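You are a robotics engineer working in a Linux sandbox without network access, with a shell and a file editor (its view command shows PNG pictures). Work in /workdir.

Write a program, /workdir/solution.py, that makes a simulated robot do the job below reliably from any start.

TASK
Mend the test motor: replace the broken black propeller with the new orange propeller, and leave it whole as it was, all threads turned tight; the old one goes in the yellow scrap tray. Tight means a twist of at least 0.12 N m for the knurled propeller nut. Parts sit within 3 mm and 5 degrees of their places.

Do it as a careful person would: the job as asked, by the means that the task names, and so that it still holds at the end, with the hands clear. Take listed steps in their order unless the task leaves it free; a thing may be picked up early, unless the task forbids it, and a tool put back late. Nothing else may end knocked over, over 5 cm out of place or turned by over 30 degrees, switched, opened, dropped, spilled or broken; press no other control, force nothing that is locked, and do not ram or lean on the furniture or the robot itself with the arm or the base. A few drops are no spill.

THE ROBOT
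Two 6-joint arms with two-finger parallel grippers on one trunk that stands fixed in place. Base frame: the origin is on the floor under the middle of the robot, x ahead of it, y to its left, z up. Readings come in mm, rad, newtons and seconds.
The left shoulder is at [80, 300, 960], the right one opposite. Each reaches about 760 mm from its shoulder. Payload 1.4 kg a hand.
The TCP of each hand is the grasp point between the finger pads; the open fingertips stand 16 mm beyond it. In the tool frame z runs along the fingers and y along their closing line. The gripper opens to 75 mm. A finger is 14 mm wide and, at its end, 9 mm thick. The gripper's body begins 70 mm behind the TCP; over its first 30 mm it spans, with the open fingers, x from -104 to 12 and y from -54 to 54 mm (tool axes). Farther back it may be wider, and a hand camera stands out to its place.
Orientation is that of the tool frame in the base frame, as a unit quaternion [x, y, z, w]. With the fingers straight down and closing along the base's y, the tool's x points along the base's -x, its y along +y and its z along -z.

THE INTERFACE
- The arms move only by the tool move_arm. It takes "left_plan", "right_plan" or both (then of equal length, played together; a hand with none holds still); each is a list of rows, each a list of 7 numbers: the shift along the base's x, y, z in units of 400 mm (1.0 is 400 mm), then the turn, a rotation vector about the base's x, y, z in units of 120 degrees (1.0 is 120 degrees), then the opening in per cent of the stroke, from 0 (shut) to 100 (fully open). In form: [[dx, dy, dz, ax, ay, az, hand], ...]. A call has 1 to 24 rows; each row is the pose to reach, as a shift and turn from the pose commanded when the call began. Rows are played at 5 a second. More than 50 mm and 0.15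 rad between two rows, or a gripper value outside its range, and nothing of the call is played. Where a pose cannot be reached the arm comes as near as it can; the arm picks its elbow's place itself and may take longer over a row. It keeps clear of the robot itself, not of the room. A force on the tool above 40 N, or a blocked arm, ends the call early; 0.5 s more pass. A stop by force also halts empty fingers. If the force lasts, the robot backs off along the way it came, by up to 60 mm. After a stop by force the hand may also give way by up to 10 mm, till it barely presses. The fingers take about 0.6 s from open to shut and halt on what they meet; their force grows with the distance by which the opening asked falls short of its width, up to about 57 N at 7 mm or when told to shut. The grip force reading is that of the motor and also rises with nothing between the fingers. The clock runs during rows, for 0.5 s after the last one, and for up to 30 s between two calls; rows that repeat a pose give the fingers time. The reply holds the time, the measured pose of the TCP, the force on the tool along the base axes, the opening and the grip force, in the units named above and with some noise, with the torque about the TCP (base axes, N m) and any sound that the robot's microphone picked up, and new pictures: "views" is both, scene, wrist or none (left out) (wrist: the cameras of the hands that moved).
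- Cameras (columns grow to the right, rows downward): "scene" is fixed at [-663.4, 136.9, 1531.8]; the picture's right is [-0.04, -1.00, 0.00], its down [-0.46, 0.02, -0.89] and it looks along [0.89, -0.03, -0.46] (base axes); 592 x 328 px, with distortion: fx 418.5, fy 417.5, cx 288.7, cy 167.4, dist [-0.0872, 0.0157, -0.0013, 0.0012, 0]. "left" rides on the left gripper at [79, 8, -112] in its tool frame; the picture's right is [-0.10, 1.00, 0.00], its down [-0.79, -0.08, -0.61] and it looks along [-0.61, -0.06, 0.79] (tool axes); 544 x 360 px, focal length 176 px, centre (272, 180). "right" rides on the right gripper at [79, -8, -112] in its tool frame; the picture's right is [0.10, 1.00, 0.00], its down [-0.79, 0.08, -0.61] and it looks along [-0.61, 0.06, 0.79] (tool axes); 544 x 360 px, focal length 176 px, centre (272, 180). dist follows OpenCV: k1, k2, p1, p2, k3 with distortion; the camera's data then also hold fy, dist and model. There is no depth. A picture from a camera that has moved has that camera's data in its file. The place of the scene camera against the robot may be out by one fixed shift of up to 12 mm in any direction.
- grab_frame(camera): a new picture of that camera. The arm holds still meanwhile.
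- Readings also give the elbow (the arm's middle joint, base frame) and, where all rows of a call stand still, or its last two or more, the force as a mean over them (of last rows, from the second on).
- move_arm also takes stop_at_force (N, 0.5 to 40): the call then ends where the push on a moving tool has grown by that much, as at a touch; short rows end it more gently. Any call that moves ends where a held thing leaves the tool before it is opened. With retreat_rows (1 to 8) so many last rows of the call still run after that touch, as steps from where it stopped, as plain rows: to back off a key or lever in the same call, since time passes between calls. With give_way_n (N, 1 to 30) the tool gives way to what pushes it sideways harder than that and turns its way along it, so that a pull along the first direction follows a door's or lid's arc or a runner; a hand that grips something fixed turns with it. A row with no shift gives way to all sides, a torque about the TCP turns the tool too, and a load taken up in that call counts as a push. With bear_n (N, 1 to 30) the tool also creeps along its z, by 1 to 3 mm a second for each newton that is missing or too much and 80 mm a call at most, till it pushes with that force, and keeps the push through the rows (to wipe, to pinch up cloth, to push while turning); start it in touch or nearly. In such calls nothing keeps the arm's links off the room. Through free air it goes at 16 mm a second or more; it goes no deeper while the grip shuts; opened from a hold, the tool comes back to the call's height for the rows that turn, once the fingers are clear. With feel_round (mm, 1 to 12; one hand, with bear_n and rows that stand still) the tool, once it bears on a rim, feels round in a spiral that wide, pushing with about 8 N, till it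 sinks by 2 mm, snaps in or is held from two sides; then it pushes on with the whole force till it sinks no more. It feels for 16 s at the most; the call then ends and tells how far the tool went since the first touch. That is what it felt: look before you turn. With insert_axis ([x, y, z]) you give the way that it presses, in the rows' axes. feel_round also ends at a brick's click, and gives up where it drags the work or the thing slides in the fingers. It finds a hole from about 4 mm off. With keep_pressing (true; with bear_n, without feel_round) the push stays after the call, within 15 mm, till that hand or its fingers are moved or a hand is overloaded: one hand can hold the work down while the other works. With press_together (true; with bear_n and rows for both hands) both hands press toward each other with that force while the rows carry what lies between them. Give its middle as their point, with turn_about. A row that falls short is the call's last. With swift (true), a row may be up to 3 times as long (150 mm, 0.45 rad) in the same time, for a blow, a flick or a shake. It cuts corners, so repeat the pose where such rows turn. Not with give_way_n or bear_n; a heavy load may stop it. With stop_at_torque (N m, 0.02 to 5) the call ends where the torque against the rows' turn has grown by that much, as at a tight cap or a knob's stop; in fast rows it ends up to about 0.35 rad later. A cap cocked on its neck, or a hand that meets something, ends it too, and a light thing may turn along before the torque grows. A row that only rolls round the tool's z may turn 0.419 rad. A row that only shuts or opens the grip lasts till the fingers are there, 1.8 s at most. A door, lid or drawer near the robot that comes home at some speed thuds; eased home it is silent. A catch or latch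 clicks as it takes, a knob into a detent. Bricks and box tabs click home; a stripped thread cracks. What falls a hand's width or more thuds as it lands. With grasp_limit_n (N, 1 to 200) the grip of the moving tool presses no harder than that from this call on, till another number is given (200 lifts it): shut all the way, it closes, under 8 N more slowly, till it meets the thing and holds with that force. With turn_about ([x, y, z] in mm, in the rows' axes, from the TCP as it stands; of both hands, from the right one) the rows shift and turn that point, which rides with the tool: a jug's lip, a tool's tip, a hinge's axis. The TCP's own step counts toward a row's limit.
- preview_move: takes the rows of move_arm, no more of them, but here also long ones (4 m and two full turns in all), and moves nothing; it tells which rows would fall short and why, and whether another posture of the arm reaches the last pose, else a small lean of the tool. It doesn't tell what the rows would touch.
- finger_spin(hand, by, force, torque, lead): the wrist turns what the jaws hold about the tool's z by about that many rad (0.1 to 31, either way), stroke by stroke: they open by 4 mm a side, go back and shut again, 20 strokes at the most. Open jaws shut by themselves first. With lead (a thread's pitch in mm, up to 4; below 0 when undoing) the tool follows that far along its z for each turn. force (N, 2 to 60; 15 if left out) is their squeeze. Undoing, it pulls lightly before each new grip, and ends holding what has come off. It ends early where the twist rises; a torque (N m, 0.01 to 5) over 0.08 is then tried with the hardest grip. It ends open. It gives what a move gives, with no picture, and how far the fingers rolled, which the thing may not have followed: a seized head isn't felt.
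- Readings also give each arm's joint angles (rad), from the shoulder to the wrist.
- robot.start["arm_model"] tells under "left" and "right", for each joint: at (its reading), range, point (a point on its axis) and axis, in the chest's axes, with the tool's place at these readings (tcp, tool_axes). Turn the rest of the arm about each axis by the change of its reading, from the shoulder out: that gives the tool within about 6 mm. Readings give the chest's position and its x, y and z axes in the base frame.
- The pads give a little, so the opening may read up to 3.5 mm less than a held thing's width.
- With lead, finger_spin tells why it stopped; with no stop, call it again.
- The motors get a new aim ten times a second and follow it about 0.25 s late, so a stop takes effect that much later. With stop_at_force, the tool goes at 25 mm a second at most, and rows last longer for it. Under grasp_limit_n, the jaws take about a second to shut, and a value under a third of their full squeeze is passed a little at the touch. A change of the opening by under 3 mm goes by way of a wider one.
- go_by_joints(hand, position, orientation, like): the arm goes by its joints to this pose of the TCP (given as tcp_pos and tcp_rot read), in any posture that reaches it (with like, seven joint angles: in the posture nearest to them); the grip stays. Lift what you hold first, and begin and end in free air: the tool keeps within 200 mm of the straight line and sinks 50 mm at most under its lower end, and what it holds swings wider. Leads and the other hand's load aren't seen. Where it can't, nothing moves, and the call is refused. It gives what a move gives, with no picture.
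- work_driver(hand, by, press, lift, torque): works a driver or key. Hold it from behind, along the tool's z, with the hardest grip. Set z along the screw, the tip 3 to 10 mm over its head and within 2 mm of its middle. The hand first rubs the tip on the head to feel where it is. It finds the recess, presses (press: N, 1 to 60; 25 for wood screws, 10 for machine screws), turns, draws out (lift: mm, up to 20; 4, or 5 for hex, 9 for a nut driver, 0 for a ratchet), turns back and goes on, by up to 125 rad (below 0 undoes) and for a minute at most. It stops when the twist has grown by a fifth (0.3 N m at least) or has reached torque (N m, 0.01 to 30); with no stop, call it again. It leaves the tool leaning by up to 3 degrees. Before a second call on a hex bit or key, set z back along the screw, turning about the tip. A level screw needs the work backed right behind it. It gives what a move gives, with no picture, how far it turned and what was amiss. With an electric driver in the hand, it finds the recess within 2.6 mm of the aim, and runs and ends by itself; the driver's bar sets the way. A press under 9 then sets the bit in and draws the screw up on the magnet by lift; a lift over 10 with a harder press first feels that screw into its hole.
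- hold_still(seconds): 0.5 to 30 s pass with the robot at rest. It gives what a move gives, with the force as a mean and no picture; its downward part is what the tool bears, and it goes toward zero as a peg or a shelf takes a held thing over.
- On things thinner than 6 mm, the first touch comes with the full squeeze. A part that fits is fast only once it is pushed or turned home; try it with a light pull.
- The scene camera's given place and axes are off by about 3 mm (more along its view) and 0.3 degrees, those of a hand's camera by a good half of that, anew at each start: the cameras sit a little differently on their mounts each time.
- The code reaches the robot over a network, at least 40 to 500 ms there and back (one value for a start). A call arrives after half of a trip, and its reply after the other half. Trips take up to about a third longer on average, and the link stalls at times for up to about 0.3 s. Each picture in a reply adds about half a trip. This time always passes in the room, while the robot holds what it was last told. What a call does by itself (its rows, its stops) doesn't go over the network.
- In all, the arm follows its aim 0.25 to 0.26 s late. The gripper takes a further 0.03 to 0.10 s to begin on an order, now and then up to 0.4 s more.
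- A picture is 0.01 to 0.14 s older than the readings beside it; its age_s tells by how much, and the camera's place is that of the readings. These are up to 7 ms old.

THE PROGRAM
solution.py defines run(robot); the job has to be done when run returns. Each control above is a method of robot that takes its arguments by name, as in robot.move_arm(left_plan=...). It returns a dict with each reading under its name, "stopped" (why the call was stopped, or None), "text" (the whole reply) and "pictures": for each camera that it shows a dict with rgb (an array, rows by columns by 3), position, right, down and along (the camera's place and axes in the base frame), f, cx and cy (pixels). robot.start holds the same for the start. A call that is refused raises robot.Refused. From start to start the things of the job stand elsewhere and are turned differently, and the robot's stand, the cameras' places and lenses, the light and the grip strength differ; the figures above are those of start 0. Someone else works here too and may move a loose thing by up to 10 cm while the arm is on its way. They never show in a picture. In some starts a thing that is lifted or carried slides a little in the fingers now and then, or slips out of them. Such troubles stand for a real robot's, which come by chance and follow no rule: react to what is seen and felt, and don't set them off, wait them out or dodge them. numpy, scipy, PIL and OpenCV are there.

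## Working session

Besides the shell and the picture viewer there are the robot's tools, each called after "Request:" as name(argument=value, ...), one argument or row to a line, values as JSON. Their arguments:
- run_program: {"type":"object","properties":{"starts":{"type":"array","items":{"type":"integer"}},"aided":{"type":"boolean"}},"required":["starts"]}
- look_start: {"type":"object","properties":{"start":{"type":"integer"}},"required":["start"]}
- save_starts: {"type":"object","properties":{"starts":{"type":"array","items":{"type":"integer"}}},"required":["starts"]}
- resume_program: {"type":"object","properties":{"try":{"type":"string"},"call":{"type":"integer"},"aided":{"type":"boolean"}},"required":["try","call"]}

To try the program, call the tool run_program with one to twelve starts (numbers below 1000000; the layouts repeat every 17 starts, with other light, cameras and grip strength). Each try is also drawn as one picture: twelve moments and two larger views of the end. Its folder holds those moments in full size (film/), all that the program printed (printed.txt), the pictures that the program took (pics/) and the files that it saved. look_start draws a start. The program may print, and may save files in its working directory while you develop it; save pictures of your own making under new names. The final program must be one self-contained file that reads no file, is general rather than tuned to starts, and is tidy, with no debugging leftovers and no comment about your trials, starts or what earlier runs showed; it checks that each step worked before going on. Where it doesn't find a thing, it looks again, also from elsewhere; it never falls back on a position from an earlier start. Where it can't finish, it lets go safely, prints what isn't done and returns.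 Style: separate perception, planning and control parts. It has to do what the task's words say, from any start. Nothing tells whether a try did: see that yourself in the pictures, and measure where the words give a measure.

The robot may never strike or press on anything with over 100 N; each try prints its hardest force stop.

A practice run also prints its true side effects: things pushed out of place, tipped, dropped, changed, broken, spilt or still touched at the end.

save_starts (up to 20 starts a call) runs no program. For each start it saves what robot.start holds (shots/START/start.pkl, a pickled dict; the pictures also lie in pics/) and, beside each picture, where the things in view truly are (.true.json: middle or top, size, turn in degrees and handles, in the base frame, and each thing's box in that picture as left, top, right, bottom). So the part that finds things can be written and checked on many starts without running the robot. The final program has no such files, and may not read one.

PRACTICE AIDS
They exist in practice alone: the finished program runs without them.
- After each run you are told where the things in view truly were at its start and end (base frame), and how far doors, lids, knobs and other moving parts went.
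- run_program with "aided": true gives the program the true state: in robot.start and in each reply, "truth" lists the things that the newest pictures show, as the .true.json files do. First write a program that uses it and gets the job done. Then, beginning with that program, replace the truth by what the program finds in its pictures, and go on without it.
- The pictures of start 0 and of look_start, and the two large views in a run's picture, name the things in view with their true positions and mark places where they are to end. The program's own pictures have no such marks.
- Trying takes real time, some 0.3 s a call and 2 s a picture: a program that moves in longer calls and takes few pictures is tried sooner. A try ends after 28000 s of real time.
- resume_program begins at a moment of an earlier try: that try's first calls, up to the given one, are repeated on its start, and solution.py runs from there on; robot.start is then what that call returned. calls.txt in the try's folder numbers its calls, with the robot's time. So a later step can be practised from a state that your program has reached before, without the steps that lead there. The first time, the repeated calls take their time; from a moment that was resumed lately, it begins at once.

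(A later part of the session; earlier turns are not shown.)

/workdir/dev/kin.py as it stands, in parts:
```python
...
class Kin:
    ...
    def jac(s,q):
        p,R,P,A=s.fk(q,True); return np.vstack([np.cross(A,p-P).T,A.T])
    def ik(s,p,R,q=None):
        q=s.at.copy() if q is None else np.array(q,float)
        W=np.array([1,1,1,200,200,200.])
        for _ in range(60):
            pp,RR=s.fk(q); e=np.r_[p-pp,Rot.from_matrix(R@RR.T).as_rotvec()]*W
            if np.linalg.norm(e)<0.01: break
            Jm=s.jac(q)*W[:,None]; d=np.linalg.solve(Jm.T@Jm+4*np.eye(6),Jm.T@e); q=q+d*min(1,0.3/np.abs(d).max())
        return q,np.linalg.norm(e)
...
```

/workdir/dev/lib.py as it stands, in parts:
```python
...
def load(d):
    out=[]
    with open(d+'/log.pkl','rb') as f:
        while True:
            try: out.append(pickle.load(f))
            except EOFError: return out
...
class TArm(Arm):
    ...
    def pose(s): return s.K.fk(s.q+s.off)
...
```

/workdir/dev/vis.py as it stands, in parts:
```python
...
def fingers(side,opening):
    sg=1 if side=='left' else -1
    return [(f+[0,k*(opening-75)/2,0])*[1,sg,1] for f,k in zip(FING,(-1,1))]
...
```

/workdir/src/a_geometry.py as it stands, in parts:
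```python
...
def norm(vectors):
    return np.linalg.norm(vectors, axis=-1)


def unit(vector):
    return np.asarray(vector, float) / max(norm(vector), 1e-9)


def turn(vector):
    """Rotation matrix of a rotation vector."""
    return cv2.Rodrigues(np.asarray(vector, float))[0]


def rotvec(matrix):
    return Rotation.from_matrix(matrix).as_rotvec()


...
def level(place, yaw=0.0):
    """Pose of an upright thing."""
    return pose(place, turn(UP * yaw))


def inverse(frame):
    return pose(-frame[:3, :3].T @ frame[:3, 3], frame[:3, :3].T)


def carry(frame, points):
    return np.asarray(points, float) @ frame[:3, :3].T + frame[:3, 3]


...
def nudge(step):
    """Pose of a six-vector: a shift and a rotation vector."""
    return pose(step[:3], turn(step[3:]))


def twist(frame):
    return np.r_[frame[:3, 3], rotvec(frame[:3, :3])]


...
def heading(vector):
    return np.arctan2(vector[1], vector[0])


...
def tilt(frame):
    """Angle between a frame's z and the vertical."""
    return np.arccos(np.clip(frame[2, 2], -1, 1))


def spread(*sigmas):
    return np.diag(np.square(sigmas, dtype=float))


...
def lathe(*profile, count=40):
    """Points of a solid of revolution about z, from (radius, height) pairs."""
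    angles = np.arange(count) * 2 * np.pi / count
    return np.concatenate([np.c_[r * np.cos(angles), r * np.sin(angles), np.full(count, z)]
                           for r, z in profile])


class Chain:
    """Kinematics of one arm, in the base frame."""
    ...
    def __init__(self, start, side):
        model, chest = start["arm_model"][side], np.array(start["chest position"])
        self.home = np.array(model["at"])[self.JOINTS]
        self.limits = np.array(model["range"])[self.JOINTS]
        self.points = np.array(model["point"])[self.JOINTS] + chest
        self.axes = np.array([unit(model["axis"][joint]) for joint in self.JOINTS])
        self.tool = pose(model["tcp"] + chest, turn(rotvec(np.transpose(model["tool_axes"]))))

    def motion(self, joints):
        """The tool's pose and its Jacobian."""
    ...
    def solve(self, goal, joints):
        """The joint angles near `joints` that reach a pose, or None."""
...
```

View /workdir/dev/m.png

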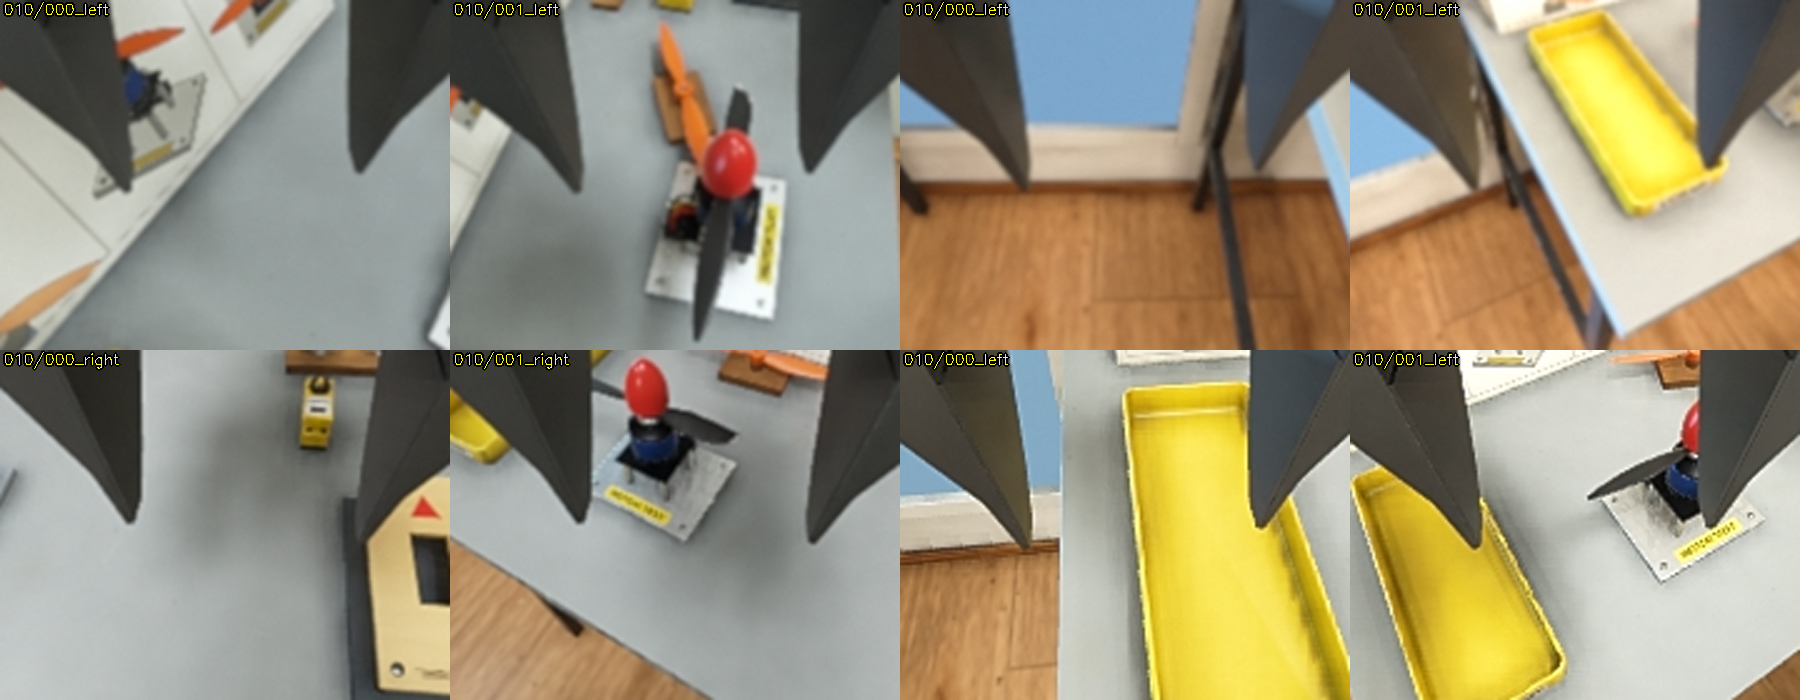

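```bash
cd /workdir/src; cat > b_shapes.py <<'E'


# =============================================================================
# What the things look like
# =============================================================================

# A shape is a list of convex pieces, the later ones in front. `cue` names the
# colour that fades at a piece's outline; a piece without one only hides others.
# A `line` is an open outline, given point by point.
Piece = namedtuple("Piece", "points cue line", defaults=(None, False))

TABLE_HEIGHT = 740.0
SEAT = 98.0
HUB_HEIGHT, HUB_RADIUS, BLADE_LENGTH = 11.0, 8.0, 101.5
NUT_HEIGHT, NUT_RADIUS = 12.0, 11.4
CONE_HEIGHT, CONE_RADIUS = 42.0, 17.3
NUT_SEAT = SEAT + HUB_HEIGHT
CONE_SEAT = 110.0
SHAFT_TOP = 128.0
FINGERTIP = 17.0
FULL_OPENING = 75.0

STAND = [
    Piece(box(-50, 50, -60, 60, 7.3, 7.3), "bright"),
    Piece(box(-46, -33.5, -34.9, 34.9, 7.3, 7.3), "yellow"),
    *[Piece(box(x - 3, x + 3, y - 3, y + 3, 6, 46)) for x in (-22, 22) for y in (-22, 22)],
    Piece(box(-27.3, 27.9, -27.6, 27.6, 44.4, 47.7), "dark"),
    Piece(box(22, 52, -17, 17, 20, 58)),
    Piece(lathe((21, 50), (21, 84), (8, 92))),
]
CONE = [Piece(lathe((CONE_RADIUS, 0.4), (17.2, 16), (15.3, 24), (12.9, 30), (9.8, 35),
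                    (6.5, 39), (4.1, 41), (0.5, CONE_HEIGHT)), "red")]
NUT = [Piece(lathe((NUT_RADIUS, 0), (NUT_RADIUS, NUT_HEIGHT)), "yellow")]

# The left hand's fingers as its camera sees them when fully open, in the tool frame.
FINGER_OUTLINES = (
    np.array([[6.0, -62.22, -54.78], [6.23, -58.19, -45.98], [6.29, -50.15, -27.28],
              [6.1, -43.95, -10.97], [6.16, -42.4, -0.91], [5.94, -40.88, 8.97],
              [5.2, -40.1, 15.17], [3.08, -39.01, 17.09], [-0.05, -38.53, 16.45],
              [-4.49, -37.6, 13.64], [-17.26, -37.86, 1.67], [-26.92, -37.86, -13.06],
              [-35.49, -37.74, -26.09], [-44.86, -37.57, -41.12]]),
    np.array([[6.39, 60.37, -61.57], [6.22, 59.54, -49.4], [6.03, 51.41, -29.84],
              [6.06, 44.26, -12.79], [5.87, 42.4, -0.93], [5.58, 40.82, 8.84],
              [4.76, 40.45, 15.04], [3.47, 38.61, 17.56], [-0.08, 37.92, 16.66],
              [-4.01, 37.01, 12.17], [-15.57, 36.77, -2.18], [-21.94, 36.93, -11.89],
              [-27.51, 37.07, -20.5], [-34.87, 37.13, -32.92]]),
)


def finger_outlines(side, opening):
    mirror = [1, 1 if side == "left" else -1, 1]
    return [(points + [0, sign * (opening - FULL_OPENING) / 2, 0]) * mirror
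            for points, sign in zip(FINGER_OUTLINES, (-1, 1))]


def placed(frame, shape):
    return [piece._replace(points=carry(frame, piece.points)) for piece in shape]


def plain(shape):
    return [piece._replace(cue=None) for piece in shape]
E
cat > c_perception.py <<'E'


# =============================================================================
# Perception
# =============================================================================

# A shape fitted to a picture: its pose, what the picture tells about that pose
# (an information matrix), and the share of its outline that was found.
Match = namedtuple("Match", "pose information score", defaults=(np.zeros((6, 6)), 0.0))


def hull(pixels):
    return cv2.convexHull(pixels.astype(np.float32), returnPoints=False)[:, 0]


def camera_pose(picture):
    axes = np.c_[picture["right"], picture["down"], picture["along"]]
    return pose(picture["position"], turn(rotvec(axes)))


class View:
    """A picture of a hand camera, with the camera's pose and what the hand hides."""

    def __init__(self, picture, camera):
        self.rgb, self.camera = picture["rgb"], camera
        self.focal, self.centre = picture["f"], np.array([picture["cx"], picture["cy"]]) - 0.5
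        self.size = np.array(self.rgb.shape[1::-1])
        self.hidden = np.zeros(self.rgb.shape[:2], bool)

    @cached_property
    def colours(self):
        """Red, green and blue, balanced on the grey parts of the picture."""
        image = self.rgb.astype(np.float32)
        value = image.mean(2)
        grey = (value > 90) & (image.max(2) < 245) & (np.ptp(image, axis=2) < 0.25 * value)
        if grey.sum() > 500:
            image /= np.median(image[grey] / value[grey][:, None], axis=0)
        return image.transpose(2, 0, 1)

    @cached_property
    def cues(self):
        red, green, blue = self.colours
        value = (red + green + blue) / 3
        return {"bright": value, "dark": -value, "red": red - green, "orange": red - 0.7 * blue,
                "yellow": (red + green) / 2 - blue, "blue": blue - (red + green) / 2}

    def mask(self, colour):
        """The pixels of one colour."""
        red, green, blue = self.colours
        masks = {"red": (green < 0.5 * red) & (green - blue < 0.14 * red) & (red > 60),
                 "yellow": (blue < 0.55 * green) & (green > 0.62 * red) & (red > 50)}
        return masks[colour] & ~self.hidden

    def blobs(self, colour, least):
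        """Middle and area of each patch of a colour, the largest first."""
        _, _, stats, middles = cv2.connectedComponentsWithStats(self.mask(colour).astype(np.uint8))
        found = [(middle, area) for middle, area in zip(middles[1:], stats[1:, 4]) if area >= least]
        return sorted(found, key=lambda blob: -blob[1])

    def hide_hand(self, tool, side, opening):
        mask = np.zeros(self.hidden.shape, np.uint8)
        for finger in finger_outlines(side, opening):
            root = [[8, finger[-1, 1], -70], [8, finger[0, 1], -72], [-100, finger[-1, 1], -50]]
            self.paint(mask, carry(tool, np.r_[finger, root]))
        self.paint(mask, carry(tool, box(-104, 12, -56, 56, -88, -50)))
        self.hidden |= cv2.dilate(mask, np.ones((5, 5))) > 0

    def paint(self, mask, points, value=1, border=1):
        pixels = self.project(points)
        polygon = np.round(pixels[hull(pixels)] * 8).astype(np.int32)
        cv2.fillPoly(mask, [polygon], value, shift=3)
        cv2.polylines(mask, [polygon], True, value, border, shift=3)

    def local(self, points):
        return carry(inverse(self.camera), points)

    def project(self, points):
        seen = self.local(points)
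        return seen[..., :2] / np.maximum(seen[..., 2:], 5) * self.focal + self.centre

    def ray(self, pixel):
        return self.camera[:3, :3] @ unit(np.r_[(pixel - self.centre) / self.focal, 1])

    def on_plane(self, pixel, height):
        """Where a pixel's ray meets a level plane."""
        ray = self.ray(pixel)
        return self.camera[:3, 3] + ray * (height - self.camera[2, 3]) / min(ray[2], -0.05)

    def inside(self, pixels):
        return ((pixels >= 3) & (pixels < self.size - 4)).all(-1)

    def sample(self, image, pixels):
        pixels = pixels.astype(np.float32)
        return cv2.remap(image, pixels[..., 0], pixels[..., 1], cv2.INTER_LINEAR,
                         borderMode=cv2.BORDER_REPLICATE)

    def outline(self, frame, shape):
        """Points on a shape's visible outline, their outward normals in the picture and their cues."""
        layers = np.zeros(self.hidden.shape, np.uint8)
        found = [(np.zeros((0, 3)), np.zeros((0, 2)), np.zeros(0, int))]
        for layer, piece in enumerate(shape, 1):
            points = carry(frame, piece.points)
            depth, pixels = self.local(points)[:, 2], self.project(points)
            if depth.min() < 10:
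                continue
            self.paint(layers, points, layer, border=3)
            if piece.cue is None:
                continue
            if piece.line:
                way = 1 if cv2.contourArea(pixels.astype(np.float32), True) > 0 else -1
                order = np.arange(len(points))[::way]
            else:
                order = np.r_[hull(pixels), hull(pixels)[0]]
            sides = np.diff(pixels[order], axis=0)
            lengths = norm(sides)
            ends = np.r_[0, np.cumsum(lengths)]
            along = np.arange(1.0, ends[-1], 2.0)
            side = np.searchsorted(ends, along, "right") - 1
            share = (along - ends[side]) / lengths[side]
            off_corner = (lengths[side] < 8) | (np.minimum(share, 1 - share) * lengths[side] > 1.5)
            side, share = side[off_corner], share[off_corner]
            first, second = order[side], order[side + 1]
            share = share / (share + (1 - share) * depth[second] / depth[first])
            found.append((piece.points[first] + (piece.points[second] - piece.points[first]) * share[:, None],
                          sides[side, ::-1] * [1, -1] / lengths[side, None], np.full(len(side), layer)))
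        points, normals, layer = map(np.concatenate, zip(*found))
        pixels = np.round(self.project(carry(frame, points))).astype(int)
        layers[self.hidden] = 255
        seen = self.inside(pixels)
        seen[seen] = layers[pixels[seen, 1], pixels[seen, 0]] <= layer[seen]
        return points[seen], normals[seen], np.array([shape[k - 1].cue for k in layer[seen]])

    def edges(self, pixels, normals, cues, reach):
        """Distance along each normal to the nearest good edge, and that edge's strength."""
        steps = np.arange(-reach - 1, reach + 1.01, 0.25)
        lines = pixels[:, None] + steps[:, None] * normals[:, None]
        aside = 0.8 * normals[:, None, ::-1] * [1, -1]
        profile = np.zeros(lines.shape[:2])
        for cue in set(cues):
            own = cues == cue
            profile[own] = np.mean([self.sample(self.cues[cue], lines[own] + k * aside[own])
                                    for k in (-1, 0, 1)], axis=0)
        fall, steps = profile[:, :-6] - profile[:, 6:], steps[3:-3]
        peaks = np.zeros_like(fall)
        peaks[:, 1:-1] = fall[:, 1:-1] * ((fall[:, 1:-1] >= fall[:, :-2]) & (fall[:, 1:-1] > fall[:, 2:]))
        best = (peaks * np.exp(-0.5 * (steps / reach) ** 2)).argmax(1)[:, None]
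        strength = np.take_along_axis(peaks, best, 1)
        near = np.clip(best + np.arange(-4, 5), 0, len(steps) - 1)
        weights = np.maximum(np.take_along_axis(fall, near, 1) - 0.7 * strength, 0) + 1e-6
        return (weights * steps[near]).sum(1) / weights.sum(1), strength[:, 0]

    def slide(self, frame, shape, reach):
        """Shift a shape across the picture, by up to `reach` pixels, to where it fits best."""
        points, normals, cues = self.outline(frame, shape)
        if len(points) < 8:
            return frame
        pixels = self.project(carry(frame, points))
        steps = np.arange(-reach, reach + 0.1, 1.5)
        shifts = np.stack(np.meshgrid(steps, steps), -1).reshape(-1, 2)
        support = np.zeros(len(shifts))
        for cue in set(cues):
            moved, out = pixels[cues == cue, None] + shifts, 1.5 * normals[cues == cue, None]
            fall = self.sample(self.cues[cue], moved - out) - self.sample(self.cues[cue], moved + out)
            support += np.clip(fall - 6, 0, 30).sum(0)
        shift = shifts[(support * (1 - 0.1 * (norm(shifts) / reach) ** 2)).argmax()]
        depth = self.local(carry(frame, points))[:, 2].mean()
        return pose(self.camera[:3, :2] @ shift * depth / self.focal) @ frame

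    def fit(self, guess, shape, doubt, start=None, reaches=(5, 3, 2, 2)):
        """Fit a shape's outline to the picture. `doubt` is the covariance of `guess`, in its own axes."""
        frame, prior = guess if start is None else start, np.linalg.inv(doubt)
        for reach in reaches:
            points, normals, cues = self.outline(frame, shape)
            if len(points) < 8:
                return Match(frame)
            pixels = self.project(carry(frame, points))
            distance, strength = self.edges(pixels, normals, cues, reach)
            goals = pixels + distance[:, None] * normals
            for scale in (reach / 2, reach / 4, reach / 4):
                seen = self.local(carry(frame, points))
                miss = ((goals - self.project(carry(frame, points))) * normals).sum(1)
                pull = np.c_[normals, -(normals * seen[:, :2]).sum(1) / seen[:, 2]] * self.focal / seen[:, 2:]
                pull = pull @ self.camera[:3, :3].T @ frame[:3, :3]
                slopes = np.c_[pull, np.cross(points, pull)]
                weights = np.clip((strength - 5) / 15, 0, 1) / (1 + (miss / scale) ** 2)
                information = slopes.T @ (slopes * weights[:, None])
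                push = slopes.T @ (weights * miss) - prior @ twist(inverse(guess) @ frame)
                frame = frame @ nudge(np.linalg.solve(information + prior, push))
        return Match(frame, information, np.mean((np.abs(miss) < 0.8) & (strength > 8)))


def best(matches):
    return max(matches, key=lambda match: match.score, default=Match(None))


def measure_mount(picture, mount, side, opening):
    """The camera's true pose on the hand, from how it sees the fingers."""
    shape = [Piece(finger, "dark", True) for finger in finger_outlines(side, opening)]
    match = View(picture, mount).fit(np.eye(4), shape, spread(2, 2, 2, 0.002, 0.002, 0.002), reaches=(8, 5, 3, 2))
    return Match(inverse(match.pose) @ mount, score=match.score)


def find_stand(view):
    """The motor stand in the base frame, from a red patch that may be its nose cone."""
    shape = STAND + placed(level(UP * CONE_SEAT), CONE)
    middle, matches = CONE_SEAT + CONE_HEIGHT / 2, []
    for pixel, area in view.blobs("red", 40):
        cone = view.on_plane(pixel, TABLE_HEIGHT + middle)
        size = np.sqrt(area) * view.local(cone)[2] / view.focal
        if not (20 < size < 55 and norm(cone[:2]) < 800):
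            continue
        for yaw in np.radians(np.arange(0, 360, 15)):
            guess = level(cone - UP * middle, yaw)
            matches.append(view.fit(guess, shape, spread(20, 20, 20, 0.06, 0.06, 0.15),
                                    view.slide(guess, STAND, 12), (8, 5, 3, 2)))
    return best(matches)


class Calibration:
    """Where a hand truly is: the offsets of its joint readings and the place of the stand.

    Both are estimated from sights of the stand, those from postures like the
    present one counting most.
    """

    DOUBT = np.array([0.02, 0.02, 0.02, 0.06, 0.06, 0.06, 40, 40, 10, 0.1])

    def __init__(self, chain, mount, stand=np.eye(4)):
        self.chain, self.mount, self.sights = chain, mount, []
        self.prior = np.r_[np.zeros(6), stand[:3, 3], heading(stand[:, 0])]
        self.values = self.prior.copy()
        self.covariance = spread(*self.DOUBT)

    @property
    def base(self):
        return inverse(level(self.values[6:9], self.values[9]))

    @property
    def offsets(self):
        return self.values[:6]

    def tool(self, joints):
        return self.base @ self.chain.pose(joints + self.offsets)

    def slopes(self, joints):
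        """How the camera moves about the stand's origin as each estimated value grows."""
        tool, jacobian = self.chain.motion(joints + self.offsets)
        axes = self.base[:3, :3]
        spins = axes @ jacobian[3:]
        shifts = axes @ jacobian[:3] + np.cross(carry(self.base, tool[:3, 3]), spins.T).T
        return np.block([[shifts, -axes, np.zeros((3, 1))], [spins, np.zeros((3, 3)), -UP[:, None]]])

    def doubt(self, joints):
        """Covariance of the stand's apparent pose in a new picture."""
        slopes = self.slopes(joints)
        return (slopes @ self.covariance @ slopes.T + slopes[:, :6] @ slopes[:, :6].T * 0.006 ** 2
                + spread(0.5, 0.5, 0.5, 0.002, 0.002, 0.002))

    def add(self, joints, camera, match):
        """Take in where the stand was seen by a camera that was thought to be at `camera`."""
        self.sights.append((joints, inverse(camera) @ match.pose, match.information))
        for _ in range(3):
            information = np.diag(self.DOUBT ** -2.0)
            push = information @ (self.prior - self.values)
            for age, (posture, stand, told) in enumerate(reversed(self.sights)):
                slopes = self.slopes(posture)
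                play = 0.0004 + 0.002 * min(age, 1) + 0.006 * min(norm(posture - joints), 1)
                noise = slopes[:, :6] @ slopes[:, :6].T * play ** 2 + spread(0.1, 0.1, 0.1, 1e-3, 1e-3, 1e-3)
                weight = told @ np.linalg.inv(np.eye(6) + noise @ told)
                information += slopes.T @ weight @ slopes
                push -= slopes.T @ weight @ twist(self.tool(posture) @ self.mount @ stand)
            self.covariance = np.linalg.inv(information)
            self.values = self.values + self.covariance @ push
E
cat > /workdir/dev/core.py <<'E'
"""loads the src parts into one namespace, plus drawing helpers"""
import glob,pickle,sys
for _f in sorted(glob.glob('/workdir/src/[a-z]_*.py')): exec(compile(open(_f).read(),_f,'exec'))
from lib import load
np.set_printoptions(suppress=True,precision=2,linewidth=200)
def draw(view,items,s=4,pad=12,crop=None):
    uv=np.concatenate([view.project(carry(T,view.outline(T,sh)[0])) for T,sh in items]+[np.zeros((0,2))])
    if len(uv) and not crop: x0,y0=np.maximum(uv.min(0).astype(int)-pad,0);x1,y1=uv.max(0).astype(int)+pad
    else: x0,y0,x1,y1=crop or (0,0,544,360)
    im=cv2.resize(view.rgb[y0:y1,x0:x1,::-1].copy(),None,fx=s,fy=s,interpolation=cv2.INTER_CUBIC)
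    for u in uv: cv2.circle(im,tuple((((u-[x0,y0]+.5)*s-.5)*8).astype(int)),7,(0,255,0),-1,shift=3)
    return np.ascontiguousarray(im[::-1,::-1])
def label(im,t):
    cv2.putText(im,t,(3,14),0,0.5,(0,0,0),3);cv2.putText(im,t,(3,14),0,0.5,(0,255,255),1);return im
def sheet(ims,cols,path='/workdir/dev/m.png',size=None,labels=None):
    if size: ims=[cv2.resize(np.ascontiguousarray(i),None,fx=size/max(i.shape[:2]),fy=size/max(i.shape[:2]),interpolation=cv2.INTER_AREA) for i in ims]
    if labels: ims=[label(np.ascontiguousarray(i),str(t)) for i,t in zip(ims,labels)]
    H=max(i.shape[0] for i in ims);W=max(i.shape[1] for i in ims)
    ims=[cv2.copyMakeBorder(np.ascontiguousarray(i),0,H-i.shape[0],0,W-i.shape[1],0) for i in ims]
    while len(ims)%cols: ims.append(ims[0]*0)
    cv2.imwrite(path,np.vstack([np.hstack(ims[r:r+cols]) for r in range(0,len(ims),cols)]))
E
cd /workdir/dev; cat > u1.py <<'E'
from core import *
import time
ims=[];lb=[]
for d in sorted(glob.glob('../runs/010_*')):
    L=load(d);st=L[0][2];r=L[1][2];tr=[t for t in st['truth'] if 'cone' in t['name']][0]
    for side in('left','right'):
        ch=Chain(st,side);m0=inverse(ch.pose(ch.home))@camera_pose(st['pictures'][side])
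        ms=[measure_mount(x['pictures'][side],m0,side,x[side+'_opening']) for x in(st,r)]
        q=np.array(r[side+'_joint angles'])[Chain.JOINTS];T=ch.pose(q)
        v=View(r['pictures'][side],T@ms[1].pose);v.hide_hand(T,side,75);t=time.time()
        m=find_stand(v)
        print(d[8:],side,'mount',(ms[0].pose-m0)[:3,3],(ms[1].pose-m0)[:3,3],round(ms[0].score,2),round(ms[1].score,2),'| score %.2f'%m.score,'t %.1f'%(time.time()-t),*((m.pose[:3,3]-[*tr['centre'][:2],740],'yaw %.1f tilt %.1f'%(np.degrees(heading(m.pose[:,0]))-tr['yaw']-90,np.degrees(tilt(m.pose)))) if m.pose is not None else ()))
        if m.pose is not None: ims.append(draw(v,[(m.pose,STAND+placed(level(UP*110),CONE))]));lb.append(d[12:]+side)
sheet(ims,6,size=280,labels=lb)
E
python3 u1.py
```

```text
010_start0 left mount [-1.    0.38 -0.69] [-0.99  0.42 -0.7 ] 0.98 0.98 | score 0.97 t 3.0 [ 1.99  1.62 -1.14] yaw -1.4 tilt 1.2
010_start0 right mount [-0.7   1.56  0.79] [-0.77  1.54  1.  ] 0.9 0.78 | score 1.00 t 0.6 [-1.89 11.97 -1.69] yaw -178.0 tilt 1.1
010_start1 left mount [-1.39 -0.3   1.8 ] [-1.34 -0.26  1.78] 1.0 0.91 | score 0.25 t 0.6 [ -52.05 -174.9    11.58] yaw 134.4 tilt 0.5
010_start1 right mount [-1.87 -1.35  2.06] [-1.86 -1.37  1.95] 0.94 0.98 | score 0.31 t 1.3 [-86.91 769.49  14.43] yaw 86.8 tilt 6.6
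010_start11 left mount [-0.09  0.22 -2.04] [-0.11  0.23 -1.98] 0.99 0.98 | score 0.00 t 0.0
010_start11 right mount [-1.41  1.27  0.  ] [-1.39  1.31 -0.15] 0.87 0.95 | score 0.30 t 1.3 [-128.03  698.47   17.38] yaw -30.2 tilt 0.6
010_start12 left mount [ 0.98 -0.59  0.1 ] [ 0.94 -0.62  0.14] 0.95 0.96 | score 0.86 t 2.2 [ 7.21 -9.07  2.04] yaw 2.9 tilt 2.3
010_start12 right mount [ 1.89  0.98 -0.18] [ 1.85  0.95 -0.28] 0.93 0.92 | score 0.97 t 1.2 [-19.37  12.75   8.56] yaw 1.8 tilt 2.9
010_start14 left mount [ 2.86  1.37 -0.62] [ 2.86  1.41 -0.58] 0.99 0.96 | score 0.00 t 0.0
010_start14 right mount [-0.1   1.01 -0.78] [-0.09  1.03 -0.88] 0.91 0.95 | score 0.33 t 1.3 [-130.3   695.79   18.27] yaw -1.4 tilt 2.6
010_start15 left mount [-2.2  -1.44  2.93] [-2.27 -1.35  2.93] 0.99 0.87 | score 0.00 t 0.0
010_start15 right mount [0.33 2.41 0.93] [0.29 2.41 0.84] 0.99 0.92 | score 0.93 t 1.4 [20.71 26.6   6.82] yaw 3.7 tilt 5.8
010_start16 left mount [1.01 1.8  0.31] [1.02 1.85 0.26] 0.98 0.87 | score 0.00 t 0.0
010_start16 right mount [-0.23  1.03 -3.36] [-0.29  1.04 -3.38] 0.93 0.95 | score 0.98 t 2.0 [ 2.09 -0.32  0.85] yaw -0.8 tilt 0.4
010_start2 left mount [ 1.07 -0.93  1.74] [ 1.09 -0.89  1.61] 0.83 0.87 | score 0.00 t 0.0
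010_start2 right mount [-2.45 -0.63  2.  ] [-2.49 -0.66  2.02] 0.92 0.96 | score 0.96 t 1.4 [ 3.8  11.31  4.52] yaw -1.3 tilt 2.8
010_start6 left mount [0.38 0.03 1.94] [0.32 0.01 2.15] 0.86 0.96 | score 0.95 t 2.1 [-5.97  4.84 -2.92] yaw 1.6 tilt 1.2
010_start6 right mount [-0.22 -0.4   3.18] [-0.32 -0.44  3.37] 0.84 0.84 | score 0.85 t 0.6 [-0.2  16.09  6.84] yaw 0.4 tilt 2.4
010_start9 left mount [-1.27 -0.29 -0.57] [-1.28 -0.26 -0.47] 0.99 0.93 | score 0.00 t 0.0
010_start9 right mount [ 0.34  1.23 -0.02] [0.31 1.23 0.01] 0.93 0.92 | score 0.00 t 0.0
```

View /workdir/dev/m.png

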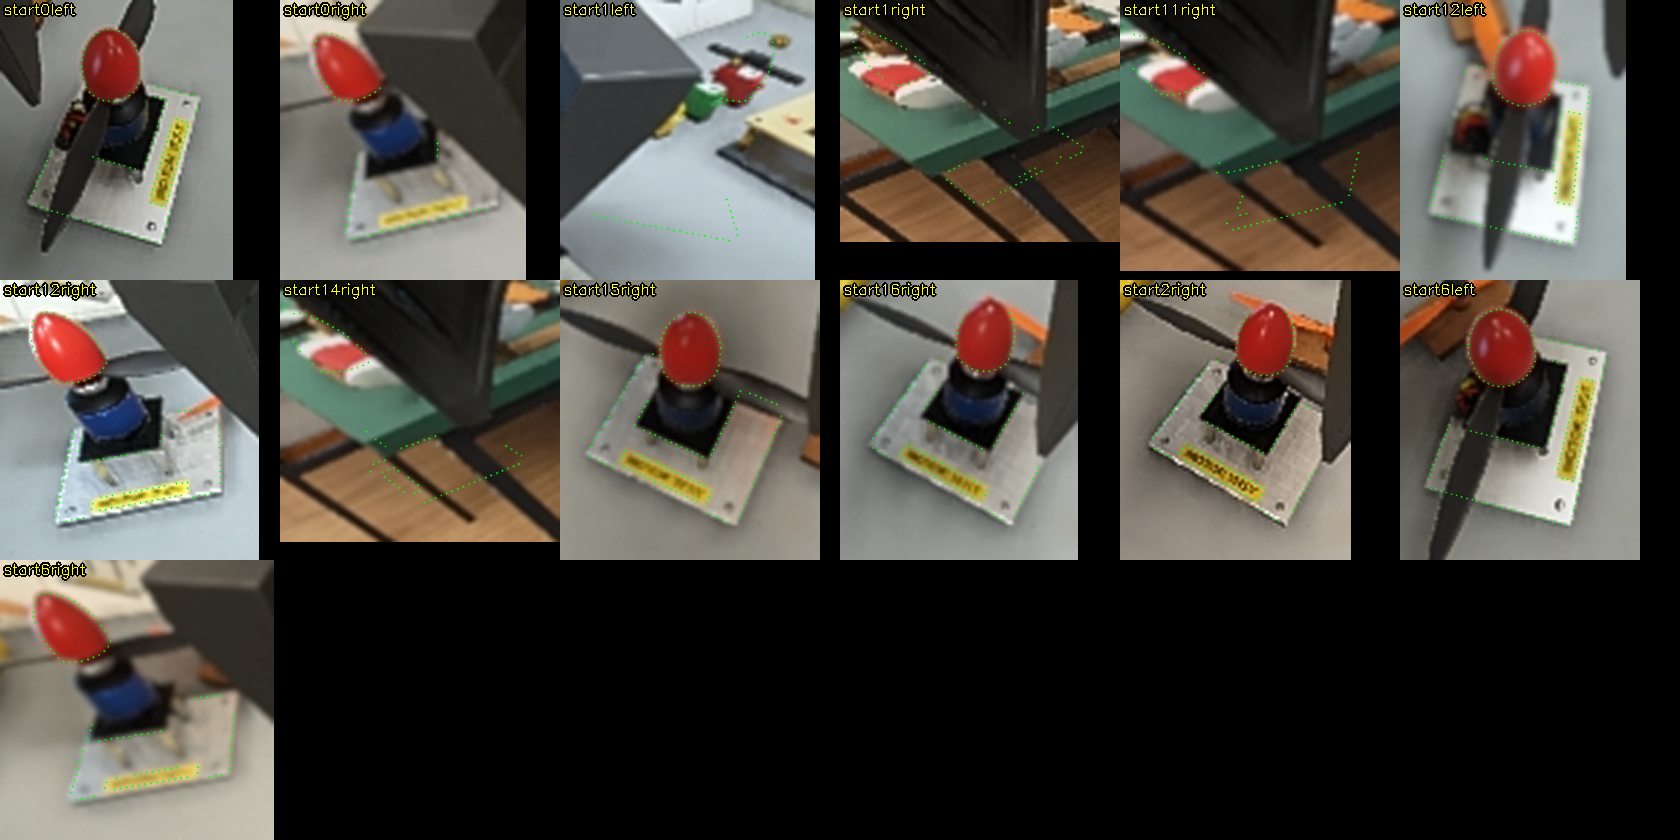

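```bash
cd /workdir/dev; python3 - <<'E'
from lib import *
np.set_printoptions(suppress=True,precision=2,linewidth=200,sign=' ')
for run,side,a,b in(('005_start8','right',1,99),('007_start4','left',1,11),('004_start4','left',1,99),('004_start8','left',1,99),('004_start4','right',1,99)):
    L=load('../runs/'+run);K=Kin(L[0][2],side)
    cp=np.array(L[0][2][side+'_tcp_pos']);cR=Rot.from_quat(L[0][2][side+'_tcp_rot']);X=[];Y=[]
    for n,kw,r in L[a:b]:
        if n!='move_arm' or side+'_plan' not in kw: continue
        if r['stopped']: break
        row=np.array(kw[side+'_plan'][-1]);cp=cp+row[:3]*400;cR=Rot.from_rotvec(row[3:6]*2*np.pi/3)*cR
        q=np.array(r[side+'_joint angles'])[J];qc,_=K.ik(cp,cR.as_matrix(),q)
        Jm=K.jac(q);tau=Jm[:3].T@r[side+'_contact_force']/1000+Jm[3:].T@r[side+'_moment']
        X.append(qc-q);Y.append(tau)
    X=np.array(X);Y=np.array(Y)
    print(run,side,len(X),'K',np.array([np.polyfit(X[:,j],Y[:,j],1)[0] for j in range(6)]),'corr',np.array([np.corrcoef(X[:,j],Y[:,j])[0,1] for j in range(6)]),'tau sd',Y.std(0),'lag sd',X.std(0)*1000)
E
grep -n -i -E "^(left|right)_(contact|moment)" ../runs/007_start4/calls.txt | head -3; python3 - <<'E'
import sys;sys.path.insert(0,'/workdir/dev')
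from lib import *
L=load('/workdir/runs/007_start4')
print(L[12][2]['text'][:1800]); print(L[12][2].keys())
E
```

```text
005_start8 right 66 K [-19.46 -12.66 -27.41 -10.27   2.3   -3.7 ] corr [-0.33 -0.46 -0.48 -0.22  0.14 -0.6 ] tau sd [ 0.21  0.29  0.46  0.31  0.1   0.05] lag sd [  3.68  10.68   8.03   6.74   6.14   7.46]
007_start4 left 10 K [-37.85  28.59 -51.79  54.41  -0.64  -9.11] corr [-0.34  0.63 -0.85  0.71 -0.02 -0.37] tau sd [ 0.15  0.54  0.94  0.73  0.12  0.1 ] lag sd [  1.32  11.96  15.51   9.53   4.28   4.17]
004_start4 left 26 K [ 0.38  0.8  -1.68  1.68 -0.08 -0.09] corr [ 0.08  0.24 -0.43  0.42 -0.08 -0.15] tau sd [ 0.22  0.43  0.87  0.62  0.08  0.07] lag sd [  48.78  128.53  223.21  155.55   75.02  120.5 ]
004_start8 left 26 K [-0.72 -0.27  0.03  0.54  0.23 -0.1 ] corr [-0.22 -0.16  0.02  0.16  0.2  -0.18] tau sd [ 0.25  0.37  0.8   0.55  0.1   0.06] lag sd [  77.83  213.89  367.95  165.43   91.46  112.29]
004_start4 right 26 K [-0.36 -0.47  0.27  0.31 -0.1   0.01] corr [-0.1  -0.27  0.12  0.09 -0.14  0.14] tau sd [ 0.25  0.35  0.77  0.6   0.1   0.08] lag sd [  66.24  205.74  334.34  174.31  132.64  914.93]
t: 19.1
left_tcp_pos: [302.3, 116.5, 793.2]
left_tcp_rot: [-0.011, 0.999, -0.036, 0.003]
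left_contact_force: [-7.0, 6.5, 17.3]
left_moment: [-1.06, -1.86, 0.24]
left_opening: 33.8
left_grip_force: 17.3
left_joint angles: [0.539, 0.459, 0.0, 2.056, 0.583, 1.513, 0.564]
left_elbow: [178.8, 228.8, 1196.6]
right_tcp_pos: [397.0, -299.7, 884.7]
right_tcp_rot: [-0.006, 1.0, -0.004, 0.002]
right_contact_force: [0.4, 0.2, 0.2]
right_moment: [0.02, 0.0, -0.01]
right_opening: 75.0
right_grip_force: 0.0
right_joint angles: [0.005, 0.463, 0.0, 1.634, 1.042, 1.578, -0.007]
right_elbow: [197.9, -297.3, 1198.0]
left joints allow a turn about the tool's z of: [2.793, -1.396]
chest position: [-0.2, 0.1, 960.0]
chest axes: [[1.0, 0.0, 0.0004], [0.0, 1.0, -0.0001], [-0.0004, 0.0001, 1.0]]
head pan, tilt: [-0.089, 1.025]
dict_keys(['stopped', 'text', 't', 'left_tcp_pos', 'left_tcp_rot', 'left_contact_force', 'left_moment', 'left_opening', 'left_grip_force', 'left_joint angles', 'left_elbow', 'right_tcp_pos', 'right_tcp_rot', 'right_contact_force', 'right_moment', 'right_opening', 'right_grip_force', 'right_joint angles', 'right_elbow', "left joints allow a turn about the tool's z of", 'chest position', 'chest axes', 'head pan, tilt', 'truth', 'pictures'])
```

```bash
cd /workdir/dev; python3 - <<'E'
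from lib import *
np.set_printoptions(suppress=True,precision=2,linewidth=200,sign=' ')
L=load('../runs/007_start4');side='left';K=Kin(L[0][2],side)
cp=np.array(L[0][2][side+'_tcp_pos']);cR=Rot.from_quat(L[0][2][side+'_tcp_rot'])
for i,(n,kw,r) in enumerate(L[1:23],1):
    row=np.array(kw[side+'_plan'][-1]);cp=cp+row[:3]*400;cR=Rot.from_rotvec(row[3:6]*2*np.pi/3)*cR
    q=np.array(r[side+'_joint angles'])[J];qc,_=K.ik(cp,cR.as_matrix(),q)
    Jm=K.jac(q);tau=Jm[:3].T@r[side+'_contact_force']/1000+Jm[3:].T@r[side+'_moment']
    f=lambda v,k='%6.1f':' '.join(k%x for x in v)
    print(i,'lag',f((qc-q)*1000),'| tau',f(tau,'%6.2f'),'|',r[side+'_contact_force'],r[side+'_moment'])
E
```

```text
1 lag   -3.5  -12.0  -15.4    9.9   -5.7    8.9 | tau  -0.07   0.50   0.37  -0.04   0.09  -0.05 | [-0.2, 0.3, -1.6] [0.02, -0.02, -0.03]
2 lag    1.4   15.6  -17.1   11.0    4.3    3.9 | tau  -0.05   0.90   1.73   1.35   0.18  -0.21 | [-4.5, 3.8, -1.6] [0.01, -0.01, -0.03]
3 lag   -2.0    7.6   -5.1    4.0    6.3   -1.1 | tau  -0.11   0.38   1.35   1.28   0.13  -0.15 | [-4.2, 3.6, -0.4] [-0.01, -0.02, 0.01]
4 lag   -2.0    1.2   22.4  -12.1    4.6   -0.1 | tau  -0.18  -0.70  -0.35   0.10   0.06  -0.02 | [0.2, 0.4, 1.8] [0.06, 0.0, -0.01]
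5 lag   -2.6  -19.8   22.4  -12.1    4.6   -5.1 | tau   0.23  -0.65  -0.85  -0.46  -0.18   0.10 | [1.5, -1.9, 1.2] [0.02, 0.05, 0.01]
6 lag   -1.0  -19.8   22.4  -12.1    4.6    3.5 | tau  -0.09  -0.79  -0.99  -0.55  -0.05   0.07 | [2.1, -1.4, 1.4] [0.01, 0.01, 0.0]
7 lag   -2.0  -17.8   20.4  -12.1    4.6    1.5 | tau   0.03  -0.51  -1.23  -0.99  -0.14   0.09 | [3.3, -2.6, 0.3] [-0.06, 0.04, -0.03]
8 lag   -2.0  -15.8   17.4  -15.1   -2.4    3.5 | tau   0.20  -0.02  -0.26  -0.27  -0.10   0.06 | [0.6, -1.1, -0.2] [-0.01, 0.01, 0.01]
9 lag   -0.0  -14.1   -5.5    2.1   -1.4    5.5 | tau  -0.25   0.11   0.21   0.14   0.11  -0.06 | [-0.3, 1.0, -0.3] [-0.03, -0.03, -0.01]
10 lag   -1.9  -16.1   11.0   -4.4   -4.7   -4.5 | tau   0.01  -0.18  -0.76  -0.55  -0.04   0.09 | [1.8, -1.5, 0.1] [0.02, -0.01, 0.02]
11 lag    0.1   78.2   18.8  -69.5   -5.7    1.5 | tau  -0.39  -5.48  -1.40   0.48  -0.19  -0.12 | [-6.7, 5.8, 17.2] [-0.96, -1.86, 0.21]
12 lag    5.0   78.2   18.8  -66.5   -2.4   11.5 | tau  -0.53  -5.47  -1.23   0.57  -0.20  -0.12 | [-7.0, 6.5, 17.3] [-1.06, -1.86, 0.24]
13 lag    5.0   78.2   18.8  -64.5   -2.4   11.5 | tau  -0.43  -5.38  -1.32   0.55  -0.25  -0.12 | [-6.6, 5.9, 17.1] [-0.98, -1.73, 0.21]
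14 lag    5.0   76.2   18.8  -61.5   -2.4   11.5 | tau  -0.37  -5.15  -0.94   0.74  -0.26  -0.13 | [-7.3, 6.2, 16.8] [-0.98, -1.71, 0.21]
15 lag    5.0   76.2   18.8  -57.5   -2.4   11.5 | tau  -0.41  -5.48  -1.73   0.26  -0.25  -0.07 | [-5.7, 5.1, 16.8] [-0.95, -1.72, 0.22]
16 lag    6.0   76.2   18.8  -54.5   -2.4   11.5 | tau  -0.62  -5.25  -1.23   0.58  -0.15  -0.12 | [-6.3, 6.4, 16.8] [-0.95, -1.67, 0.22]
17 lag    6.0   76.2   18.8  -52.5   -2.4   11.5 | tau  -0.54  -5.25  -1.32   0.49  -0.21  -0.11 | [-6.2, 6.0, 16.6] [-0.97, -1.66, 0.21]
18 lag    6.0   76.2   18.8  -50.5   -2.4   11.5 | tau  -0.41  -5.27  -1.17   0.63  -0.30  -0.05 | [-6.9, 5.8, 17.0] [-0.95, -1.65, 0.26]
19 lag    6.0   74.2   18.8  -48.5   -2.4   11.5 | tau  -0.61  -5.22  -1.34   0.51  -0.16  -0.09 | [-5.9, 6.0, 16.6] [-0.91, -1.6, 0.23]
20 lag    6.0   74.2   18.8  -48.5   -2.4   11.5 | tau  -0.58  -4.75  -1.10   0.44  -0.08  -0.12 | [-5.8, 5.9, 14.9] [-0.88, -1.61, 0.2]
21 lag    6.1   74.2   18.8  -47.5   -2.4   11.5 | tau  -0.39  -5.25  -1.31   0.52  -0.31  -0.02 | [-6.5, 5.4, 16.7] [-0.94, -1.62, 0.27]
22 lag    6.1   74.2   18.8  -45.5   -2.4   11.5 | tau  -0.53  -5.07  -1.09   0.63  -0.19  -0.14 | [-6.4, 6.2, 16.4] [-0.92, -1.58, 0.19]
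```

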